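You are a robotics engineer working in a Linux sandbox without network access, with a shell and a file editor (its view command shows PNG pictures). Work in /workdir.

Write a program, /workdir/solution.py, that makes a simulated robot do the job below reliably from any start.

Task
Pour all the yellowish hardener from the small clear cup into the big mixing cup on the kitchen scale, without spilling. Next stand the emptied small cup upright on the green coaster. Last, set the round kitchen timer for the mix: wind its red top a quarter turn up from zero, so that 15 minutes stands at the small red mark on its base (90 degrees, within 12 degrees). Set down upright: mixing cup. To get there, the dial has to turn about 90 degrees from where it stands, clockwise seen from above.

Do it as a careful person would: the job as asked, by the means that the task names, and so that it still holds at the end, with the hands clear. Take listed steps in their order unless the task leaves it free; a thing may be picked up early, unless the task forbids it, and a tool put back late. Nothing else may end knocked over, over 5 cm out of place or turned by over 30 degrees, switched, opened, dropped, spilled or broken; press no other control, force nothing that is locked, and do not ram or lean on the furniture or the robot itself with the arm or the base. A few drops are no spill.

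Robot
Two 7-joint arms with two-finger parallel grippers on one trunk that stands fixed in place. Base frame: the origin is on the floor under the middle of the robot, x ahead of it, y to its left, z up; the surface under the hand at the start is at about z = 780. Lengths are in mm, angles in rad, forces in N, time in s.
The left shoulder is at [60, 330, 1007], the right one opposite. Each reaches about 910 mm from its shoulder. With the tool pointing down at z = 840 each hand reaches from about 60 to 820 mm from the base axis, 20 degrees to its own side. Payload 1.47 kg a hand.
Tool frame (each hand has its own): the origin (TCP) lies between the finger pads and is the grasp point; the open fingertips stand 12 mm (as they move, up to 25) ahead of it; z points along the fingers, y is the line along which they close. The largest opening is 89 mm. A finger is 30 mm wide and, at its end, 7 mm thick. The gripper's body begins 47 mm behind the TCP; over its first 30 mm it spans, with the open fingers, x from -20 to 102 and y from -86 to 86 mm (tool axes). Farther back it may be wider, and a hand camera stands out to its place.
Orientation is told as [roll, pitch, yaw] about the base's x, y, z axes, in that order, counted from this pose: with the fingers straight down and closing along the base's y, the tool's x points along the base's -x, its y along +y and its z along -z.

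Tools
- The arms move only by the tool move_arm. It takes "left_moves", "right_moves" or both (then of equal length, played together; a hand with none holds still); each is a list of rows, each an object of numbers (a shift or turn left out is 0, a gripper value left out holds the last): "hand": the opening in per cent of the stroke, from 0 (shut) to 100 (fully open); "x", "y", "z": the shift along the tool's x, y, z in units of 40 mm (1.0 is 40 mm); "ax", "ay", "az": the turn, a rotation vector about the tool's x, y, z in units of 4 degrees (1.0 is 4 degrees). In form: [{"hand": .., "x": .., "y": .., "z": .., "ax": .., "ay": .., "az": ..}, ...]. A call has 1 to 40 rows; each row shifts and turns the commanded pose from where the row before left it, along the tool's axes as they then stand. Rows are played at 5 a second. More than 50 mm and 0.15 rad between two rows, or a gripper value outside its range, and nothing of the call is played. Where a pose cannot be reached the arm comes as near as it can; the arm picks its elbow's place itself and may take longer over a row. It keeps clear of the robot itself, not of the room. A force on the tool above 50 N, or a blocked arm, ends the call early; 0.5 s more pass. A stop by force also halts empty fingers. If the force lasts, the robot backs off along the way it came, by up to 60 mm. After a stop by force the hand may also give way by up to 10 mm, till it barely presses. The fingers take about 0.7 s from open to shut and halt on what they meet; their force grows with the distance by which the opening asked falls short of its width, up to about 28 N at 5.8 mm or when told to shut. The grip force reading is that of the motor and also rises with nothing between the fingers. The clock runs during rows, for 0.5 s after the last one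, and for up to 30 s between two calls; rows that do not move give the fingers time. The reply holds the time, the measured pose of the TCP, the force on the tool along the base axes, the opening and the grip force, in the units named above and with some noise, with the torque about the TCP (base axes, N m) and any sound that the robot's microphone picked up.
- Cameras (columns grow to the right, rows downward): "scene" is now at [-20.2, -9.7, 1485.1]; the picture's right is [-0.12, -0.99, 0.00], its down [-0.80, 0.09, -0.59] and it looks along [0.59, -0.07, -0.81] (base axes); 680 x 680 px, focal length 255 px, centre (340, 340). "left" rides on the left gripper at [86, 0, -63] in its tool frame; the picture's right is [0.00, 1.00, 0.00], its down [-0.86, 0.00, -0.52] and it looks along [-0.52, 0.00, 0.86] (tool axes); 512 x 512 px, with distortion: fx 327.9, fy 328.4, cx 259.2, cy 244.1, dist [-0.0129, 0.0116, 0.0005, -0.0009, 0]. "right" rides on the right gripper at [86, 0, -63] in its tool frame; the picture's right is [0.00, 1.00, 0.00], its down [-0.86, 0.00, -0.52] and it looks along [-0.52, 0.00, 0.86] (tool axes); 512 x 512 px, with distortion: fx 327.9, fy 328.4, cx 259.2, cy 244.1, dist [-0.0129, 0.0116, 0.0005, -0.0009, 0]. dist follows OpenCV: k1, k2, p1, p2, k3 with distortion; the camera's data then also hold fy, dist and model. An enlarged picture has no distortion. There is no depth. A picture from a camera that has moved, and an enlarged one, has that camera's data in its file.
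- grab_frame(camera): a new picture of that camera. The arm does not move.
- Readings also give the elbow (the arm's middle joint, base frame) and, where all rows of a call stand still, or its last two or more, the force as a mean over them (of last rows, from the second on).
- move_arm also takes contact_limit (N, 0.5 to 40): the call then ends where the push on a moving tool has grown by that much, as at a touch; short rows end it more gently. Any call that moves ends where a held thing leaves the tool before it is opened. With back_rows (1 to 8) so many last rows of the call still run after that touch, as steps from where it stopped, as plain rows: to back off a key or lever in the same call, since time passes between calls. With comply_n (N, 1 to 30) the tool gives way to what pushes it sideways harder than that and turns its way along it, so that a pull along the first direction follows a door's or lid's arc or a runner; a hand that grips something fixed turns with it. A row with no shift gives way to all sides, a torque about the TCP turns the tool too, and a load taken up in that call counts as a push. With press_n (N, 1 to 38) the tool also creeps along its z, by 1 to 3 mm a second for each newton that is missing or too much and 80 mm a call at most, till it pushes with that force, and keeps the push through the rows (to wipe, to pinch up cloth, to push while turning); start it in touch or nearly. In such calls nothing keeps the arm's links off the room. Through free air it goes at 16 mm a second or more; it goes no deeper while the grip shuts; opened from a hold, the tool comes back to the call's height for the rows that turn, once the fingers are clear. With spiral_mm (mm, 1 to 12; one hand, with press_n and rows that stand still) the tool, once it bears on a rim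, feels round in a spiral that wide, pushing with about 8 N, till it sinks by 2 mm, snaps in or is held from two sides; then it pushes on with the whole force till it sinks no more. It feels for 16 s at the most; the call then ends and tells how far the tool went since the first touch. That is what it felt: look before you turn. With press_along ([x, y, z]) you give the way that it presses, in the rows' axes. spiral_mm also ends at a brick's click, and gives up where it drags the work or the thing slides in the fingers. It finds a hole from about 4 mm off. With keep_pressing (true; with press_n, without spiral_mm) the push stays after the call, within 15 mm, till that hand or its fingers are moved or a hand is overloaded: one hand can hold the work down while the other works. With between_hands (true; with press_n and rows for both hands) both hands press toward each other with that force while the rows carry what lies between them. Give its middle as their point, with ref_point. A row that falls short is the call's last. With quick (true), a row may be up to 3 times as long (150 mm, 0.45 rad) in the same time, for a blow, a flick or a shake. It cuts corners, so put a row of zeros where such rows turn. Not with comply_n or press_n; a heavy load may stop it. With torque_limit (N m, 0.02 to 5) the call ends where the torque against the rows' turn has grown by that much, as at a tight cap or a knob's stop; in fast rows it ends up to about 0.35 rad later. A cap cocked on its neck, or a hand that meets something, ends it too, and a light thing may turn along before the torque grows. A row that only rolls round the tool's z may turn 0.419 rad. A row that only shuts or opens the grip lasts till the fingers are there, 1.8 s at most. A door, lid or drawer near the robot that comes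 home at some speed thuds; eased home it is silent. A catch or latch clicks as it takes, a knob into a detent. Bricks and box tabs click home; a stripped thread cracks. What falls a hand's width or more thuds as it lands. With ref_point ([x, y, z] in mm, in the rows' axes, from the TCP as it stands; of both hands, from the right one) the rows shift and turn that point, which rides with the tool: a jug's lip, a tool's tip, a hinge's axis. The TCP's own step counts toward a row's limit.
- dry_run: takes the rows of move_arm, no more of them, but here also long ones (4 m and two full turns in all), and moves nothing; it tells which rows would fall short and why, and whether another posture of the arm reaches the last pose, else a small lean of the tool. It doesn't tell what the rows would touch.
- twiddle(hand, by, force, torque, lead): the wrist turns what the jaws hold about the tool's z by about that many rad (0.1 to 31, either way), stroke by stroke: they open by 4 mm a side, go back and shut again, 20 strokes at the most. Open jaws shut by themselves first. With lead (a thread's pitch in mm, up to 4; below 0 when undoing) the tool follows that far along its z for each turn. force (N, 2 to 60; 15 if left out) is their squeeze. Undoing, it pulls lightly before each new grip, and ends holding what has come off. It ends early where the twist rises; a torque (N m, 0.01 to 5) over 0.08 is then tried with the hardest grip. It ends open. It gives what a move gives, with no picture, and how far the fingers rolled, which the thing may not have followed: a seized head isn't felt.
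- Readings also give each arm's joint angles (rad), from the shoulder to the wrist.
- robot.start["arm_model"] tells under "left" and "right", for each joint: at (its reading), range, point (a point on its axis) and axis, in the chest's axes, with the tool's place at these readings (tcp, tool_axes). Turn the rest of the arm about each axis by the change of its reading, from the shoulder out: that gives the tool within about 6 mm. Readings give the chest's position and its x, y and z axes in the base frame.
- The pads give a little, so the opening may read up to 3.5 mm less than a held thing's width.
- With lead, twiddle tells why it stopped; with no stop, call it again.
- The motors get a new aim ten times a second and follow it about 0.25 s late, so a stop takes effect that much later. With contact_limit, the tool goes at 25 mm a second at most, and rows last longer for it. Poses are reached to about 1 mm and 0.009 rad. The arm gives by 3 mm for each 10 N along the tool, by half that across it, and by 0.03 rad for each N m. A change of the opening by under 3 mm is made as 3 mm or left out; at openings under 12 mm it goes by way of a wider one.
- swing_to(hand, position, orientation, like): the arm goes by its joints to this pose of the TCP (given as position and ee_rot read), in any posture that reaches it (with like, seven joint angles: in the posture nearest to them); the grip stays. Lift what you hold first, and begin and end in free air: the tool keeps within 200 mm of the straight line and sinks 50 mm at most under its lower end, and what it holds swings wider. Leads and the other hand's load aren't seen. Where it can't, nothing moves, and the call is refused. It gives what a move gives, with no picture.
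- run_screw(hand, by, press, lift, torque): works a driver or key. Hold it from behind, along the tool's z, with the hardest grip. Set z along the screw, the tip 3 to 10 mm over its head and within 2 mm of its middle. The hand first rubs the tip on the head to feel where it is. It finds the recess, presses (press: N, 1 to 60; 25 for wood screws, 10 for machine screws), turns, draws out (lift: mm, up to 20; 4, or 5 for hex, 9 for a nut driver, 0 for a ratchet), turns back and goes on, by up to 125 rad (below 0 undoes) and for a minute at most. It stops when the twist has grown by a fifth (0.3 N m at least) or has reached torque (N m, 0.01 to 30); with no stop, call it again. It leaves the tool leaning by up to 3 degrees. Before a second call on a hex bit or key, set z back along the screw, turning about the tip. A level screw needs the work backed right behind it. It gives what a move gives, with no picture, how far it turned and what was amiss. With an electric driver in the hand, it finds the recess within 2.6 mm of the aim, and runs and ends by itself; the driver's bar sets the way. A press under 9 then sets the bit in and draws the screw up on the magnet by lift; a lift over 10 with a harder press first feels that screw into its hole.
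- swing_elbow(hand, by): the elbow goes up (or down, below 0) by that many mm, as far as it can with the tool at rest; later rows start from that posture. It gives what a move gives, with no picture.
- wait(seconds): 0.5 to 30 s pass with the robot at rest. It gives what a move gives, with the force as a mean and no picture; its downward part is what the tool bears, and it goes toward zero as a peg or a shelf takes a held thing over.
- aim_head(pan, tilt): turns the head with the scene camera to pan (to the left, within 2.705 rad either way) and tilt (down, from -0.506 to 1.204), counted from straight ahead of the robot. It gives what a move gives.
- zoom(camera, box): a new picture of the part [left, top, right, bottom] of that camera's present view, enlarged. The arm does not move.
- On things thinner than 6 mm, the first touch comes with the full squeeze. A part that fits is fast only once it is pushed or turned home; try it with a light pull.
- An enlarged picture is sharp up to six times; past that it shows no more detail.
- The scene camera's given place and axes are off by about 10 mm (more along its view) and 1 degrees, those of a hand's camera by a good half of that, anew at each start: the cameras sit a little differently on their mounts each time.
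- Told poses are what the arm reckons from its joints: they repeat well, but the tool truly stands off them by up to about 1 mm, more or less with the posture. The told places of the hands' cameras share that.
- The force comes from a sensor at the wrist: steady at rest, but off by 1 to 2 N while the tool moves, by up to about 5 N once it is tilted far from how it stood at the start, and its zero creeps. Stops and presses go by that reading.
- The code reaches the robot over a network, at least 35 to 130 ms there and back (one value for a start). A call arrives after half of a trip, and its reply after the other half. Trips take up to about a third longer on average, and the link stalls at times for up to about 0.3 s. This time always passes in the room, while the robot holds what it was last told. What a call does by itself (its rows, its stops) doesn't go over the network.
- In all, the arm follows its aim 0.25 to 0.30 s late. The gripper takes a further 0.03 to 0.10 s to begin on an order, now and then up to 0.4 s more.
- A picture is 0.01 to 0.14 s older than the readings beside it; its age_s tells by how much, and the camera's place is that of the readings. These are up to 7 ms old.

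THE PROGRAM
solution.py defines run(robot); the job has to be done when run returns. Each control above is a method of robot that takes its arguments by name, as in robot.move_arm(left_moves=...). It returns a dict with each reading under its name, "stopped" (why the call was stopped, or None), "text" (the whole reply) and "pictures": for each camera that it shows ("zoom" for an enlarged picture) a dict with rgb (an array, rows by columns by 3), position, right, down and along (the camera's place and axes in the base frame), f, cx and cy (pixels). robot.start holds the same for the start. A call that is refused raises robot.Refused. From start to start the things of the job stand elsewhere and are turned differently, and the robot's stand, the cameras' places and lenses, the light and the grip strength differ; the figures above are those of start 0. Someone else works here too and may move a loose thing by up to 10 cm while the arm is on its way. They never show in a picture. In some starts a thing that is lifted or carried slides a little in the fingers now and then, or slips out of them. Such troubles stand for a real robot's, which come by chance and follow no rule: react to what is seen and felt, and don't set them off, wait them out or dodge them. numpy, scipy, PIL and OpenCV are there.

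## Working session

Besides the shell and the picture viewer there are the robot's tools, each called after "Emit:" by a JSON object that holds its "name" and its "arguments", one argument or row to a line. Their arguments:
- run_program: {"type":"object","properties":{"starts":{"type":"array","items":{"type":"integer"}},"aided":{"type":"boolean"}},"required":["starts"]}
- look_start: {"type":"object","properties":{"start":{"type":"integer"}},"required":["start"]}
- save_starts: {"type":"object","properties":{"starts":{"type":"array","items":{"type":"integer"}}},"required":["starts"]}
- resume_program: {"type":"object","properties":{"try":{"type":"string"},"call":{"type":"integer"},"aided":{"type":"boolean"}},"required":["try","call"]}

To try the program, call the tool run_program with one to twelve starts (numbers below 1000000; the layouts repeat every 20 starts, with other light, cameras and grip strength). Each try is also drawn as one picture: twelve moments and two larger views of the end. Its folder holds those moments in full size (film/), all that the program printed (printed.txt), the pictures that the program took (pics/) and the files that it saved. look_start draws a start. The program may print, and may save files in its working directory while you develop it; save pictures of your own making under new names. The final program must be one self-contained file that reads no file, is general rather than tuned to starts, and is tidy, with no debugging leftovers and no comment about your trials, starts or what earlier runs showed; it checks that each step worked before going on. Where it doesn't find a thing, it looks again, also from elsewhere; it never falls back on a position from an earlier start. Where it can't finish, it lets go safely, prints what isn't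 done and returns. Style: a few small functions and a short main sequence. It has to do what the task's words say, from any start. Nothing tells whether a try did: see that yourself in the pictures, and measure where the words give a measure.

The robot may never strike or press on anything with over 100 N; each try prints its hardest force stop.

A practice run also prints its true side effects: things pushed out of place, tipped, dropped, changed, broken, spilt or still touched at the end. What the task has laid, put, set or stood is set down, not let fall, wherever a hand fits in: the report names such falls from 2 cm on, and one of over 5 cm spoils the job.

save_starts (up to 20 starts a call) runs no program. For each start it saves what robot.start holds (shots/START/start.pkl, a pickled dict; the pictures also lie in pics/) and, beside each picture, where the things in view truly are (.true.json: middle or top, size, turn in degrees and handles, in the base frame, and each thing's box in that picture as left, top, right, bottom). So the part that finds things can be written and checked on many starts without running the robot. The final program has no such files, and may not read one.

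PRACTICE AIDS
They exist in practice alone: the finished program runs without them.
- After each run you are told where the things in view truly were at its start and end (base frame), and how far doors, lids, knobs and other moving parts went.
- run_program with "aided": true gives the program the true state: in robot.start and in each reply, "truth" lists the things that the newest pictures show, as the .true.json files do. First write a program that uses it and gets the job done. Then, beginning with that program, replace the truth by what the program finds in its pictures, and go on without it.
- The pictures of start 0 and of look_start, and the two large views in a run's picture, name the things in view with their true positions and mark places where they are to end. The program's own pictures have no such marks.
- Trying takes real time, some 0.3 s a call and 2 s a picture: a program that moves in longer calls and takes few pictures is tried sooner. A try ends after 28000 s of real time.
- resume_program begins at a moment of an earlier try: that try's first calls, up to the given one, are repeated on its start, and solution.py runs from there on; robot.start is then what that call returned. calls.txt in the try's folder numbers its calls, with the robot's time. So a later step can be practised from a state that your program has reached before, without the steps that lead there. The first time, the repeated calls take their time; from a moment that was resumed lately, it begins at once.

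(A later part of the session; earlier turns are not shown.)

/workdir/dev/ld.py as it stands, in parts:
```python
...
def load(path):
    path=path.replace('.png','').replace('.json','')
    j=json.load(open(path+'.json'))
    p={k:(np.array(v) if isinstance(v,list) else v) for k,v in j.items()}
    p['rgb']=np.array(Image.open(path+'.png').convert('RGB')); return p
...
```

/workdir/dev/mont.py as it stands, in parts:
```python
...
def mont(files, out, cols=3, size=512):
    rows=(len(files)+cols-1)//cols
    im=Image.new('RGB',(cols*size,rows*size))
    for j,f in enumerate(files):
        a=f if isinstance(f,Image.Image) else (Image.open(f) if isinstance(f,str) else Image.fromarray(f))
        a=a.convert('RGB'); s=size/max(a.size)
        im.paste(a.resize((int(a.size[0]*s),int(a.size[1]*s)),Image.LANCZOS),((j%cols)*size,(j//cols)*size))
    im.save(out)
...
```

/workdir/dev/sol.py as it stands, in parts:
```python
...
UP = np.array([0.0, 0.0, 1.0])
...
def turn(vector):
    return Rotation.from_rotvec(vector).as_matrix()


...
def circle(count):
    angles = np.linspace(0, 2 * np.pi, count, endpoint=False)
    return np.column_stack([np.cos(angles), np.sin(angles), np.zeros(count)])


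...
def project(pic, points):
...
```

Emit:
{"name": "run_program", "arguments": {
  "starts": [1,2,12],
  "aided": true
}}

```text
start 1: the program ran to its end; ended at 92 s after 121 calls; force stops 0; side effects: cup small is still touched; picture: runs/011_start1/film.png
truly, at the start (base frame, mm): small mixing cup middle [387.0, 174.0, 825.0], turned 49.0 degrees; mixing cup middle [799.0, 85.0, 882.0], turned 75.0 degrees; resin coaster middle [425.0, -77.0, 784.0], turned -141.0 degrees; dial middle [236.0, -281.0, 828.0], turned to 0.0 degrees (shut 0.0, open 355.0)
truly, at the end (base frame, mm): small mixing cup middle [469.0, 254.0, 1041.0], turned 104.0 degrees; mixing cup middle [799.0, 85.0, 882.0], turned 75.0 degrees; resin coaster middle [425.0, -77.0, 784.0], turned -141.0 degrees; dial middle [236.0, -281.0, 828.0], turned to 0.0 degrees (shut 0.0, open 355.0); funnel middle [650.0, 340.0, 846.0], turned 110.0 degrees; masking tape middle [640.0, 480.0, 796.0], turned -90.0 degrees; power key middle [719.0, 104.0, 801.0], slid to -0.0 (shut 0.0, open 2.0); kitchen timer middle [236.0, -281.0, 797.0], turned 82.0 degrees; tare key middle [736.0, 26.0, 801.0], slid to -0.0 (shut 0.0, open 2.0)
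truly, parts that move: dial turns from 0 (shut) to 355 (open) degrees: 0 at the start, 0 to 0 on the way, 0 at the end; power key slides from 0 (shut) to 2 (open) mm: -0 at the start, -0 to -0 on the way, -0 at the end; tare key slides from 0 (shut) to 2 (open) mm: -0 at the start, -0 to -0 on the way, -0 at the end
6 MOVED bottle cap [948.0, -210.0, 961.0] [1001.0, -164.0, 961.0] tilt 0
 45  42.6 MOVED bottle cap [1001.0, -164.0, 961.0] [948.0, -210.0, 961.0] tilt 0
 45  42.6 MOVED pigment bottle [948.0, -210.0, 930.0] [1001.0, -164.0, 930.0] tilt 0
 45  42.6 MOVED pigment bottle [1001.0, -164.0, 930.0] [948.0, -210.0, 930.0] tilt 0
 45  42.6 SEE mixing cup 40 None score 0.32 err None 0.0s
 47  45.0 REFUSED swing_to it found no way there; nothing moved
 49  46.4 REFUSED swing_to it found no way there; nothing moved
 51  47.9 REFUSED swing_to it found no way there; nothing moved
 53  49.3 REFUSED swing_to it found no way there; nothing moved
 62  56.1 REFUSED swing_to it found no way there; nothing moved
 64  57.1 REFUSED swing_to it found no way there; nothing moved
 66  58.2 REFUSED swing_to it found no way there; nothing moved
 68  59.2 REFUSED swing_to it found no way there; nothing moved
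 71  60.2 SEE mixing cup 130 None score 0.31 err None 0.2s
 77  65.2 REFUSED swing_to it found no way there; nothing moved
 79  66.3 REFUSED swing_to it found no way there; nothing moved
 81  67.5 REFUSED swing_to it found no way there; nothing moved
 83  68.5 REFUSED swing_to it found no way there; nothing moved
 86  69.6 SEE mixing cup 130 None score 0.40 err None 0.2s
 92  74.6 REFUSED swing_to it found no way there; nothing moved
 94  75.7 REFUSED swing_to it found no way there; nothing moved
 96  76.7 REFUSED swing_to it found no way there; nothing moved
 98  77.8 REFUSED swing_to it found no way there; nothing moved
101  78.8 SEE mixing cup 130 None score 0.35 err None 0.2s
104  81.8 REFUSED swing_to it found no way there; nothing moved
106  82.8 REFUSED swing_to it found no way there; nothing moved
108  83.8 REFUSED swing_to it found no way there; nothing moved
111  84.9 SEE mixing cup 130 None score 0.19 err None 0.2s
114  87.9 REFUSED swing_to it found no way there; nothing moved
116  89.1 REFUSED swing_to it found no way there; nothing moved
118  90.4 REFUSED swing_to it found no way there; nothing moved
121  91.6 SEE mixing cup 130 None score 0.16 err None 0.2s
~~~~^^^^^^^^^^^^
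  File "solution.py", line 618, in run
    with_cup(left, pour)
    ~~~~~~~~^^^^^^^^^^^^
  File "solution.py", line 550, in with_cup
    return step(arm)
  File "solution.py", line 493, in pour
    big = find(arm, BIG_CUP, hover_before_big)
  File "solution.py", line 318, in find
    raise Trouble(f'the {thing.name} was not found')
<run_path>.Trouble: the mixing cup was not found

121  91.6 END

start 2: the program ran to its end; ended at 135 s after 145 calls; force stops 0; side effects: cup small is still touched; picture: runs/011_start2/film.png
truly, at the start (base frame, mm): small mixing cup middle [224.0, 263.0, 825.0], turned -83.0 degrees; mixing cup middle [799.0, 135.0, 882.0], turned 75.0 degrees; resin coaster middle [331.0, 113.0, 784.0], turned 107.0 degrees; dial middle [427.0, -5.0, 828.0], turned to 0.0 degrees (shut 0.0, open 355.0); kitchen timer middle [427.0, -5.0, 797.0], turned 96.0 degrees
truly, at the end (base frame, mm): small mixing cup middle [535.0, 207.0, 1036.0], turned -15.0 degrees; mixing cup middle [799.0, 135.0, 882.0], turned 75.0 degrees; resin coaster middle [331.0, 113.0, 784.0], turned 107.0 degrees; dial middle [427.0, -5.0, 828.0], turned to 0.0 degrees (shut 0.0, open 355.0); funnel middle [650.0, 390.0, 846.0], turned 110.0 degrees; power key middle [719.0, 154.0, 801.0], slid to -0.0 (shut 0.0, open 2.0); kitchen timer middle [427.0, -5.0, 797.0], turned 96.0 degrees; tare key middle [736.0, 76.0, 801.0], slid to -0.0 (shut 0.0, open 2.0); kitchen scale middle [792.0, 129.0, 792.0], turned -78.0 degrees; masking tape middle [640.0, 530.0, 796.0], turned -90.0 degrees; filled coaster mould middle [820.0, 400.0, 790.0], turned -90.0 degrees; glove box middle [597.0, -156.0, 812.0], turned -98.0 degrees
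truly, parts that move: dial turns from 0 (shut) to 355 (open) degrees: 0 at the start, 0 to 0 on the way, 0 at the end; power key slides from 0 (shut) to 2 (open) mm: -0 at the start, -0 to -0 on the way, -0 at the end; tare key slides from 0 (shut) to 2 (open) mm: -0 at the start, -0 to -0 on the way, -0 at the end
nt 7 at its end (1 is at the shoulder); short by 16.0 mm and 0.035 rad)']
113 105.1 SLID [-5.3, -0.8, 17.4] [-4.2, 1.6, 16.0] tilt 13 [778.0, 188.0, 1070.0]
113 105.1 MOVED bottle cap [948.0, -160.0, 961.0] [1001.0, -114.0, 961.0] tilt 0
113 105.1 MOVED bottle cap [1001.0, -114.0, 961.0] [948.0, -160.0, 961.0] tilt 0
113 105.1 MOVED pigment bottle [948.0, -160.0, 930.0] [1001.0, -114.0, 930.0] tilt 0
113 105.1 MOVED pigment bottle [1001.0, -114.0, 930.0] [948.0, -160.0, 930.0] tilt 0
114 105.1 MOVED bottle cap [948.0, -160.0, 961.0] [1001.0, -114.0, 961.0] tilt 0
114 105.1 MOVED bottle cap [1001.0, -114.0, 961.0] [948.0, -160.0, 961.0] tilt 0
114 105.1 MOVED pigment bottle [948.0, -160.0, 930.0] [1001.0, -114.0, 930.0] tilt 0
114 105.1 MOVED pigment bottle [1001.0, -114.0, 930.0] [948.0, -160.0, 930.0] tilt 0
114 105.1 SEE mixing cup 40 None score 0.44 err None 0.0s
122 115.2 SLID [-3.3, 2.4, 15.3] [-5.1, -0.2, 17.4] tilt 13 [534.0, 208.0, 1036.0]
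130 120.9 REFUSED swing_to it found no way there; nothing moved
132 122.6 REFUSED swing_to it found no way there; nothing moved
134 124.2 REFUSED swing_to it found no way there; nothing moved
135 126.0 TEXT ['left hand out of reach, approached as far as the arm can: row 4 (row 4: the arm is stretched; short by 17.0 mm and 0.035 rad)']
136 126.0 MOVED bottle cap [948.0, -160.0, 961.0] [1001.0, -114.0, 961.0] tilt 0
136 126.0 MOVED bottle cap [1001.0, -114.0, 961.0] [948.0, -160.0, 961.0] tilt 0
136 126.0 MOVED pigment bottle [948.0, -160.0, 930.0] [1001.0, -114.0, 930.0] tilt 0
136 126.0 MOVED pigment bottle [1001.0, -114.0, 930.0] [948.0, -160.0, 930.0] tilt 0
137 126.0 MOVED bottle cap [948.0, -160.0, 961.0] [1001.0, -114.0, 961.0] tilt 0
137 126.0 MOVED bottle cap [1001.0, -114.0, 961.0] [948.0, -160.0, 961.0] tilt 0
137 126.0 MOVED pigment bottle [948.0, -160.0, 930.0] [1001.0, -114.0, 930.0] tilt 0
137 126.0 MOVED pigment bottle [1001.0, -114.0, 930.0] [948.0, -160.0, 930.0] tilt 0
137 126.0 SEE mixing cup 40 None score 0.38 err None 0.1s
138 126.0 REFUSED swing_to it found no way there; nothing moved
  File "solution.py", line 685, in run
    try: _run(Spy(robot))
         ~~~~^^^^^^^^^^^^
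  File "solution.py", line 618, in run
    with_cup(left, pour)
    ~~~~~~~~^^^^^^^^^^^^
  File "solution.py", line 550, in with_cup
    return step(arm)
  File "solution.py", line 503, in pour
    raise Trouble('the hardener could not be poured out')
<run_path>.Trouble: the hardener could not be poured out

145 135.1 END

start 12: the program ran to its end; ended at 121 s after 140 calls; force stops 0; side effects: cup small is still touched; picture: runs/011_start12/film.png
truly, at the start (base frame, mm): small mixing cup middle [497.0, 18.0, 825.0], turned 122.0 degrees; mixing cup middle [849.0, 135.0, 882.0], turned 75.0 degrees; resin coaster middle [348.0, 23.0, 784.0], turned -144.0 degrees; dial middle [332.0, -226.0, 828.0], turned to 0.0 degrees (shut 0.0, open 355.0); kitchen timer middle [332.0, -226.0, 797.0], turned -50.0 degrees
truly, at the end (base frame, mm): small mixing cup middle [581.0, 197.0, 1037.0], turned 166.0 degrees; mixing cup middle [849.0, 135.0, 882.0], turned 75.0 degrees; resin coaster middle [348.0, 23.0, 784.0], turned -144.0 degrees; dial middle [332.0, -226.0, 828.0], turned to 0.0 degrees (shut 0.0, open 355.0); funnel middle [700.0, 390.0, 846.0], turned 110.0 degrees; power key middle [769.0, 154.0, 801.0], slid to -0.0 (shut 0.0, open 2.0); tare key middle [786.0, 76.0, 801.0], slid to -0.0 (shut 0.0, open 2.0); kitchen scale middle [842.0, 129.0, 792.0], turned -78.0 degrees; kitchen timer middle [332.0, -226.0, 797.0], turned -50.0 degrees; masking tape middle [690.0, 530.0, 796.0], turned -90.0 degrees; glove box middle [647.0, -156.0, 812.0], turned -98.0 degrees; filled coaster mould middle [870.0, 400.0, 790.0], turned -90.0 degrees
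truly, parts that move: dial turns from 0 (shut) to 355 (open) degrees: 0 at the start, 0 to 0 on the way, 0 at the end; power key slides from 0 (shut) to 2 (open) mm: -0 at the start, -0 to -0 on the way, -0 at the end; tare key slides from 0 (shut) to 2 (open) mm: -0 at the start, -0 to -0 on the way, -0 at the end
 REFUSED swing_to it found no way there; nothing moved
110  96.7 REFUSED swing_to it found no way there; nothing moved
111  97.7 TEXT ['left hand out of reach, approached as far as the arm can: row 1 (row 1: joint 7 at its end (1 is at the shoulder); short by 7.0 mm and 0.017 rad)']
112  97.7 MOVED bottle cap [998.0, -160.0, 961.0] [1051.0, -114.0, 961.0] tilt 0
112  97.7 MOVED bottle cap [1051.0, -114.0, 961.0] [998.0, -160.0, 961.0] tilt 0
112  97.7 MOVED pigment bottle [998.0, -160.0, 930.0] [1051.0, -114.0, 930.0] tilt 0
112  97.7 MOVED pigment bottle [1051.0, -114.0, 930.0] [998.0, -160.0, 930.0] tilt 0
113  97.7 MOVED bottle cap [998.0, -160.0, 961.0] [1051.0, -114.0, 961.0] tilt 0
113  97.7 MOVED bottle cap [1051.0, -114.0, 961.0] [998.0, -160.0, 961.0] tilt 0
113  97.7 MOVED pigment bottle [998.0, -160.0, 930.0] [1051.0, -114.0, 930.0] tilt 0
113  97.7 MOVED pigment bottle [1051.0, -114.0, 930.0] [998.0, -160.0, 930.0] tilt 0
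113  97.7 SEE mixing cup 40 None score 0.37 err None 0.0s
127 109.7 REFUSED swing_to it found no way there; nothing moved
129 111.4 REFUSED swing_to it found no way there; nothing moved
131 112.9 REFUSED swing_to it found no way there; nothing moved
132 113.9 TEXT ['left hand out of reach, approached as far as the arm can: row 1 (row 1: joint 7 at its end (1 is at the shoulder); short by 8.0 mm and 0.017 rad)']
133 113.9 MOVED bottle cap [998.0, -160.0, 961.0] [1051.0, -114.0, 961.0] tilt 0
133 113.9 MOVED bottle cap [1051.0, -114.0, 961.0] [998.0, -160.0, 961.0] tilt 0
133 113.9 MOVED pigment bottle [998.0, -160.0, 930.0] [1051.0, -114.0, 930.0] tilt 0
133 113.9 MOVED pigment bottle [1051.0, -114.0, 930.0] [998.0, -160.0, 930.0] tilt 0
134 113.9 MOVED bottle cap [998.0, -160.0, 961.0] [1051.0, -114.0, 961.0] tilt 0
134 113.9 MOVED bottle cap [1051.0, -114.0, 961.0] [998.0, -160.0, 961.0] tilt 0
134 113.9 MOVED pigment bottle [998.0, -160.0, 930.0] [1051.0, -114.0, 930.0] tilt 0
134 113.9 MOVED pigment bottle [1051.0, -114.0, 930.0] [998.0, -160.0, 930.0] tilt 0
134 113.9 SEE mixing cup 40 None score 0.41 err None 0.1s
  File "solution.py", line 685, in run
    try: _run(Spy(robot))
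         ~~~~^^^^^^^^^^^^
  File "solution.py", line 618, in run
    with_cup(left, pour)
    ~~~~~~~~^^^^^^^^^^^^
  File "solution.py", line 550, in with_cup
    return step(arm)
  File "solution.py", line 503, in pour
    raise Trouble('the hardener could not be poured out')
<run_path>.Trouble: the hardener could not be poured out

140 120.8 END
```

```bash
cd /workdir; grep -v "bottle" runs/011_start2/log.txt | head -52 | cut -c1-200; echo; grep -v bottle runs/011_start1/log.txt | grep -E "SEE|HEAD|SURVEY|HOLD" | head -20 | cut -c1-160
```

```text
  1   2.2 move_arm right [349.8, -330.3, 1208.0] w 88.9 g 0.0 F [-0.1, 0.3, 0.0] q [0.6, -0.56, -0.35, 1.8, -0.19, 1.87, -2.9] 
  2   3.9 move_arm left [349.7, 329.4, 1207.1] w 88.9 g 0.0 F [-0.1, -0.3, 0.2] q [0.93, -0.64, -0.5, 1.79, -0.31, 1.92, -2.74] 
  5   5.3 HEAD small cup [232.0, 248.0, 869.5] 0.97 err [8.0, -15.0, -0.5]
  6  11.4 swing_to left [239.2, 287.7, 1041.6] w 88.9 g 0.0 F [0.7, 0.1, -1.9] q [-0.87, -0.39, 0.35, 2.38, -2.62, -1.54, 0.7] 
  7  11.4 SEE small cup 130 [225.0, 267.8, 881.7] score 0.97 err [1.0, 4.8, 11.7] 0.3s
  8  12.9 swing_to left [228.9, 308.1, 1041.1] w 88.9 g 0.1 F [0.7, 0.2, -1.8] q [-0.96, -0.42, 0.31, 2.41, -2.65, -1.56, 0.66] 
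 10  12.9 SEE small cup 30 [223.8, 268.0, 882.8] score 1.00 err [-0.2, 5.0, 12.8] 0.2s
 11  12.9 REFUSED swing_to it found no way there; nothing moved
 12  14.8 swing_to left [252.0, 298.6, 951.4] w 88.9 g 0.0 F [0.2, -0.6, -1.0] q [-0.78, -0.04, 0.52, 2.34, -2.82, -1.31, 0.44] 
 14  14.8 SEE small cup 30 [225.7, 265.8, 882.4] score 1.00 err [1.7, 2.8, 12.4] 0.2s
 15  16.6 swing_to left [233.2, 348.0, 930.3] w 88.9 g 0.1 F [1.0, 0.6, -2.9] q [-1.01, 0.3, 0.13, 2.44, -2.65, -1.39, 0.25] 
 17  16.6 SEE small cup 30 [225.1, 273.1, 879.3] score 0.97 err [1.1, 10.1, 9.3] 0.2s
 17  16.6 SURVEY small cup [221.9, 264.7, 870.9] err [-2.1, 1.7, 0.9] mount [2.8, -3.1, 11.6] [0.1, -0.2, -0.0] dial 0.0
 18  18.1 swing_to left [231.3, 344.1, 931.8] w 88.9 g 0.1 F [1.5, 0.4, -3.1] q [-1.0, 0.29, 0.14, 2.44, -2.66, -1.39, 0.26] 
 19  18.1 SEE small cup 20 [222.3, 264.3, 870.5] score 1.00 err [-1.7, 1.3, 0.5] 0.2s
 20  19.7 move_arm left [232.1, 343.6, 858.1] w 88.9 g 0.0 F [1.0, 0.4, -2.7] q [-0.99, 0.52, 0.11, 2.41, -2.67, -1.21, 0.18] 
 21  19.7 SEE small cup 20 [222.0, 263.2, 870.0] score 0.99 err [-2.0, 0.2, 0.0] 0.2s
 22  21.3 move_arm left [228.1, 316.4, 838.0] w 88.9 g 0.1 F [1.2, 0.8, -2.7] q [-0.98, 0.56, 0.13, 2.48, -2.63, -1.1, 0.13] 
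 23  21.3 SEE small cup 20 [222.0, 263.3, 870.5] score 0.99 err [-2.0, 0.3, 0.5] 0.2s
 24  23.2 move_arm left [223.1, 273.7, 838.8] w 88.9 g 0.0 F [1.2, 0.7, -3.1] q [-0.95, 0.52, 0.17, 2.59, -2.54, -1.02, 0.1] 
 25  23.2 SEE small cup 20 [222.1, 263.7, 871.4] score 0.62 err [-1.9, 0.7, 1.4] 0.2s
 26  24.9 move_arm left [223.4, 273.7, 838.5] w 75.9 g 0.2 F [1.4, 0.6, -2.8] q [-0.95, 0.52, 0.17, 2.59, -2.54, -1.02, 0.1] 
 27  26.6 move_arm left [223.4, 274.0, 839.2] w 72.1 g 20.6 F [1.4, 0.8, 1.3] q [-0.95, 0.52, 0.17, 2.59, -2.54, -1.03, 0.1] 
 28  27.9 move_arm left [223.5, 273.5, 858.4] w 72.1 g 20.4 F [1.2, 0.6, -4.0] q [-0.94, 0.44, 0.18, 2.61, -2.54, -1.08, 0.13] 
 29  27.9 SEE small cup 15 [220.3, 260.7, 887.1] score 0.73 err [-1.7, -1.3, -1.9] 0.3s
 29  27.9 HOLD [-12.0, 2.3, -28.2] [10.6, 7.9, -0.0] true [-6.7, 0.1, 17.2] 0
 30  30.2 move_arm left [223.6, 273.1, 938.8] w 72.1 g 20.3 F [1.1, 0.4, -4.2] q [-0.92, 0.14, 0.19, 2.64, -2.52, -1.32, 0.26] 
 33  31.3 HEAD mixing cup [790.0, 105.0, 964.0] 0.90 err [-9.0, -30.0, 0.0]
 34  32.9 swing_to left [302.3, 257.0, 967.7] w 72.1 g 20.4 F [1.5, 1.3, -3.9] q [-0.87, -0.14, 0.22, 2.68, -2.21, -1.25, 0.35] 
 35  34.2 swing_to left [375.8, 236.3, 995.1] w 72.1 g 20.0 F [1.6, 1.4, -3.9] q [-0.79, -0.25, 0.29, 2.63, -1.95, -1.12, 0.63] 
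 36  35.5 swing_to left [449.1, 215.2, 1023.2] w 72.1 g 20.3 F [1.7, 2.1, -3.2] q [-0.73, -0.32, 0.4, 2.53, -1.78, -0.88, 0.96] 
 37  36.9 swing_to left [522.2, 192.3, 1050.2] w 72.1 g 20.3 F [1.0, 2.7, -3.7] q [-0.63, -0.28, 0.53, 2.32, -1.86, -0.54, 1.44] 
 38  36.9 SLID [-7.0, -0.6, 16.9] [-3.5, -1.0, 17.6] tilt 13 [534.0, 189.0, 1037.0]
 38  36.9 SEE small cup 15 [532.9, 185.2, 1079.6] score 0.61 err [-1.1, -3.8, -13.4] 0.3s
 38  36.9 HOLD [-12.9, 0.5, -29.4] [10.7, 7.8, 0.0] true [-3.5, -1.0, 17.6] 13
 39  36.9 SEE mixing cup 130 [795.2, 134.8, 961.7] score 0.73 err [-3.8, -0.2, -2.3] 0.4s
 40  39.8 swing_to left [587.7, 191.1, 1059.3] w 72.1 g 19.9 F [1.5, 2.5, -2.8] q [-1.32, -0.26, 1.24, 2.05, -1.99, -0.48, 1.78] 
 41  39.8 REFUSED swing_to it found no way there; nothing moved
 42  41.5 move_arm left [651.1, 187.9, 1066.6] w 72.1 g 20.6 F [1.4, 2.0, -2.3] q [-1.84, -0.52, 1.64, 1.77, -1.93, -0.61, 2.03] 
 43  41.5 REFUSED swing_to it found no way there; nothing moved
 44  43.1 move_arm left [717.6, 188.1, 1077.1] w 72.1 g 20.4 F [1.5, 2.3, -1.5] q [-2.14, -0.86, 1.64, 1.33, -1.9, -0.81, 2.44] 
 45  43.1 REFUSED swing_to it found no way there; nothing moved
 46  44.9 move_arm left [767.4, 185.9, 1081.4] w 72.1 g 20.2 F [1.4, 2.7, -1.3] q [-2.61, -1.11, 1.56, 0.48, -1.89, -1.07, 3.03] 
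 46  44.9 TEXT ['left hand out of reach, approached as far as the arm can: row 4 (row 4: joint 7 at its end (1 is at the shoulder); short by 14.0 mm and 0.035 rad)']
 47  44.9 SLID [-3.5, -1.0, 17.6] [-4.6, 2.0, 15.7] tilt 13 [777.0, 186.0, 1068.0]
 47  44.9 SEE small cup 15 [779.5, 185.3, 1109.4] score 0.66 err [2.5, -0.7, -13.6] 0.3s
 47  44.9 HOLD [-12.1, 0.4, -28.3] [11.6, 7.3, 0.1] true [-4.6, 2.0, 15.7] 13
 48  44.9 SEE mixing cup 40 None score 0.43 err None 0.0s
 49  47.5 swing_to left [726.9, 189.3, 1075.7] w 72.1 g 20.1 F [1.3, 2.2, -1.8] q [-2.16, -1.0, 1.51, 1.28, -1.76, -0.9, 2.46] 
 50  48.7 swing_to left [685.8, 194.0, 1071.1] w 72.1 g 20.2 F [1.4, 2.3, -1.7] q [-1.97, -0.86, 1.49, 1.61, -1.7, -0.83, 2.13] 
 51  49.9 swing_to left [645.2, 198.0, 1066.1] w 72.1 g 20.8 F [1.3, 2.3, -2.0] q [-1.79, -0.7, 1.45, 1.86, -1.68, -0.74, 1.88] 
 52  51.2 swing_to left [605.0, 202.8, 1060.2] w 72.1 g 19.6 F [1.5, 1.8, -2.2] q [-1.52, -0.42, 1.34, 2.05, -1.79, -0.57, 1.7] 

  5   4.7 HEAD small cup [392.0, 172.0, 869.5] 0.99 err [5.0, -2.0, -0.5]
  7  10.8 SEE small cup 130 [387.1, 177.2, 885.8] score 0.99 err [0.1, 3.2, 15.8] 0.3s
 10  12.1 SEE small cup 30 [386.7, 177.3, 887.4] score 1.00 err [-0.3, 3.3, 17.4] 0.2s
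 13  14.2 SEE small cup 30 [384.2, 175.7, 887.0] score 1.00 err [-2.8, 1.7, 17.0] 0.2s
 16  16.8 SEE small cup 30 [388.0, 176.1, 886.5] score 0.99 err [1.0, 2.1, 16.5] 0.2s
 19  18.9 SEE small cup 30 [385.3, 185.3, 882.7] score 0.99 err [-1.7, 11.3, 12.7] 0.2s
 19  18.9 SURVEY small cup [386.5, 173.6, 868.7] err [-0.5, -0.4, -1.3] mount [0.0, -2.4, 18.2] [0.3, 0.1, 0.0] dial 0.0
 21  20.3 SEE small cup 20 [387.0, 173.5, 868.6] score 0.97 err [-0.0, -0.5, -1.4] 0.2s
 23  22.1 SEE small cup 20 [386.6, 173.2, 867.8] score 0.98 err [-0.4, -0.8, -2.2] 0.2s
 25  23.7 SEE small cup 20 [386.2, 173.3, 868.0] score 0.99 err [-0.8, -0.7, -2.0] 0.2s
 27  25.6 SEE small cup 20 [386.4, 172.9, 867.9] score 0.50 err [-0.6, -1.1, -2.1] 0.2s
 31  29.9 SEE small cup 15 [385.4, 168.4, 884.2] score 0.59 err [-0.6, -3.6, -4.8] 0.3s
 31  29.9 HOLD [-13.5, 1.0, -28.6] [-3.7, 1.7, -0.0] true [-4.8, -0.1, 14.7] 0
 35  33.4 HEAD mixing cup [808.0, 85.0, 964.0] 0.55 err [9.0, 0.0, 0.0]
 39  37.3 SEE small cup 15 [550.4, 169.2, 1078.7] score 0.56 err [2.4, -1.8, -8.3] 0.3s
 39  37.3 HOLD [-12.7, 0.6, -28.2] [-4.8, 1.3, -0.0] true [-5.6, -0.4, 15.0] 4
 40  37.3 SEE mixing cup 130 [797.8, 86.3, 962.3] score 0.99 err [-1.2, 1.3, -1.7] 0.4s
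 44  42.6 SEE small cup 15 [800.7, 136.1, 1114.4] score 0.46 err [2.7, 0.1, -10.6] 0.3s
 44  42.6 HOLD [-13.1, -0.3, -22.9] [-0.1, 22.7, 0.9] true [-4.4, -0.3, 14.0] 5
 45  42.6 SEE mixing cup 40 None score 0.32 err None 0.0s
```

```bash
cd /workdir; ls runs/011_start2/pics | grep png | head -30 | tr '\n' ' '; grep -E "SURVEY|HOLD" runs/011_start12/log.txt | head -4; cat > /tmp/v4.py <<'E'
import sys,time,glob; sys.path.insert(0,'/workdir/dev')
from sol import *; from ld import *; from mont import mont
np.set_printoptions(suppress=True,precision=2,linewidth=150)
def corr(pic,m):
    m=np.array(m); C=np.column_stack([pic['right'],pic['down'],pic['along']]); Q=C@turn(np.radians(m[3:]))
    return dict(pic,position=pic['position']+C@m[:3],right=Q[:,0],down=Q[:,1],along=Q[:,2])
ims=[]
for run,m,n,c in (('011_start2',[2.8,-3.1,11.6,.1,-.2,0],'029',[222,263.5,889.]),('011_start1',[0,-2.4,18.2,.3,.1,0],'031',[386,172.5,887.]),('011_start1',[0,-2.4,18.2,.3,.1,0],'044',None)):
    pic=corr(load(f'/workdir/runs/{run}/pics/{n}_left'),m); im=pic['rgb'].copy()
    if c:
      for r,z,col in ((42,0,(255,0,0)),(30,-88,(0,0,255))):
        for u in project(pic,np.array(c)+z*UP+r*circle(72)): cv2.circle(im,(int(u[0]),int(u[1])),1,col,-1)
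    ims.append(im)
mont(ims,'/tmp/m4.png',3,600)
E
python3 /tmp/v4.py
```

```text
000_left.png 000_right.png 000_scene.png 005_scene.png 006_zoom.png 009_left.png 011_left.png 012_zoom.png 015_left.png 016_zoom.png 019_left.png 020_zoom.png 022_left.png 024_left.png 026_left.png 029_left.png 033_left.png 037_scene.png 038_zoom.png 044_left.png 045_left.png 054_left.png 055_left.png 064_left.png 066_scene.png 067_zoom.png 069_left.png 070_left.png 079_left.png 080_left.png  19  22.3 SURVEY small cup [496.2, 16.9, 869.0] err [-0.8, -1.1, -1.0] mount [-1.4, -3.1, 3.6] [-0.1, 0.2, -0.0] dial 0.0
 31  32.7 HOLD [-12.2, -0.4, -27.4] [-12.0, 8.7, 0.0] true [-6.2, 0.1, 14.9] 0
 40  40.9 HOLD [-10.6, -0.1, -27.7] [-11.8, 8.8, 0.0] true [-5.3, 0.1, 14.3] 15
 49  47.3 HOLD [-10.3, -0.5, -27.8] [-12.9, 9.1, -0.0] true [-6.0, -0.3, 14.5] 15Traceback (most recent call last):
  File "/tmp/v4.py", line 9, in <module>
    pic=corr(load(f'/workdir/runs/{run}/pics/{n}_left'),m); im=pic['rgb'].copy()
             ~~~~^^^^^^^^^^^^^^^^^^^^^^^^^^^^^^^^^^^^^^
  File "/workdir/dev/ld.py", line 5, in load
    j=json.load(open(path+'.json'))
                ~~~~^^^^^^^^^^^^^^
FileNotFoundError: [Errno 2] No such file or directory: '/workdir/runs/011_start1/pics/031_left.json'
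```

View /tmp/m4.png

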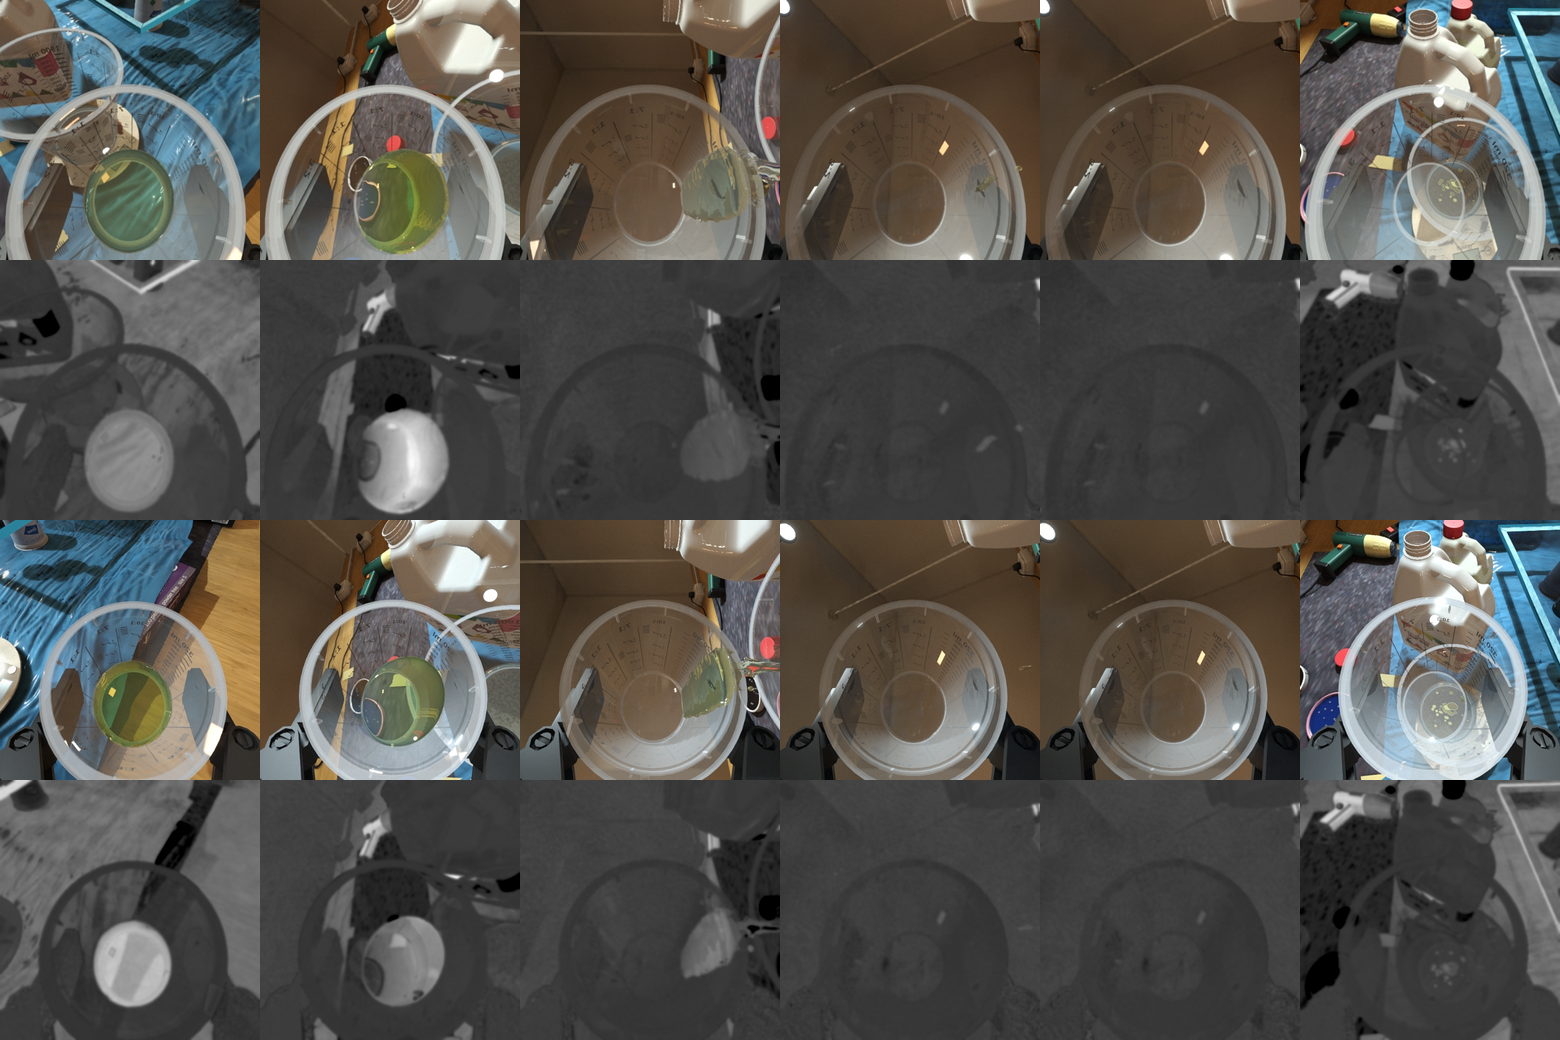

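```bash
cd /workdir; ls runs/011_start1/pics | grep left.png | head -16 | tr '\n' ' '; head -12 runs/011_start1/calls.txt | cut -c1-100; cat > /tmp/v4.py <<'E'
import sys,time,glob; sys.path.insert(0,'/workdir/dev')
from sol import *; from ld import *; from mont import mont
def corr(pic,m):
    m=np.array(m); C=np.column_stack([pic['right'],pic['down'],pic['along']]); Q=C@turn(np.radians(m[3:]))
    return dict(pic,position=pic['position']+C@m[:3],right=Q[:,0],down=Q[:,1],along=Q[:,2])
ims=[]
L=lambda r:sorted(glob.glob(f'/workdir/runs/{r}/pics/*_left.png'))
for run,m,n,c in (('011_start2',[2.8,-3.1,11.6,.1,-.2,0],9,[222,263.5,889.]),('011_start1',[0,-2.4,18.2,.3,.1,0],10,[386,172.5,887.]),('011_start1',[0,-2.4,18.2,.3,.1,0],14,None)):
    print(L(run)[n]); pic=corr(load(L(run)[n]),m); im=pic['rgb'].copy()
    if c:
      for r,z,col in ((42,0,(255,0,0)),(30,-88,(0,0,255))):
        for u in project(pic,np.array(c)+z*UP+r*circle(72)): cv2.circle(im,(int(u[0]),int(u[1])),1,col,-1)
    ims.append(im)
mont(ims,'/tmp/m5.png',3,600)
E
python3 /tmp/v4.py
```

```text
000_left.png 008_left.png 010_left.png 013_left.png 017_left.png 020_left.png 023_left.png 026_left.png 028_left.png 030_left.png 035_left.png 044_left.png 045_left.png 050_left.png 051_left.png 063_left.png 1 1.5 s move_arm
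2 3.4 s move_arm
3 4.7 s aim_head
4 4.9 s grab_frame
5 5.0 s zoom
6 10.8 s swing_to
7 10.9 s grab_frame
8 12.1 s swing_to
9 12.3 s grab_frame
10 12.4 s zoom
11 14.2 s swing_to
12 14.4 s grab_frame
/workdir/runs/011_start2/pics/033_left.png
/workdir/runs/011_start1/pics/035_left.png
/workdir/runs/011_start1/pics/051_left.png
```

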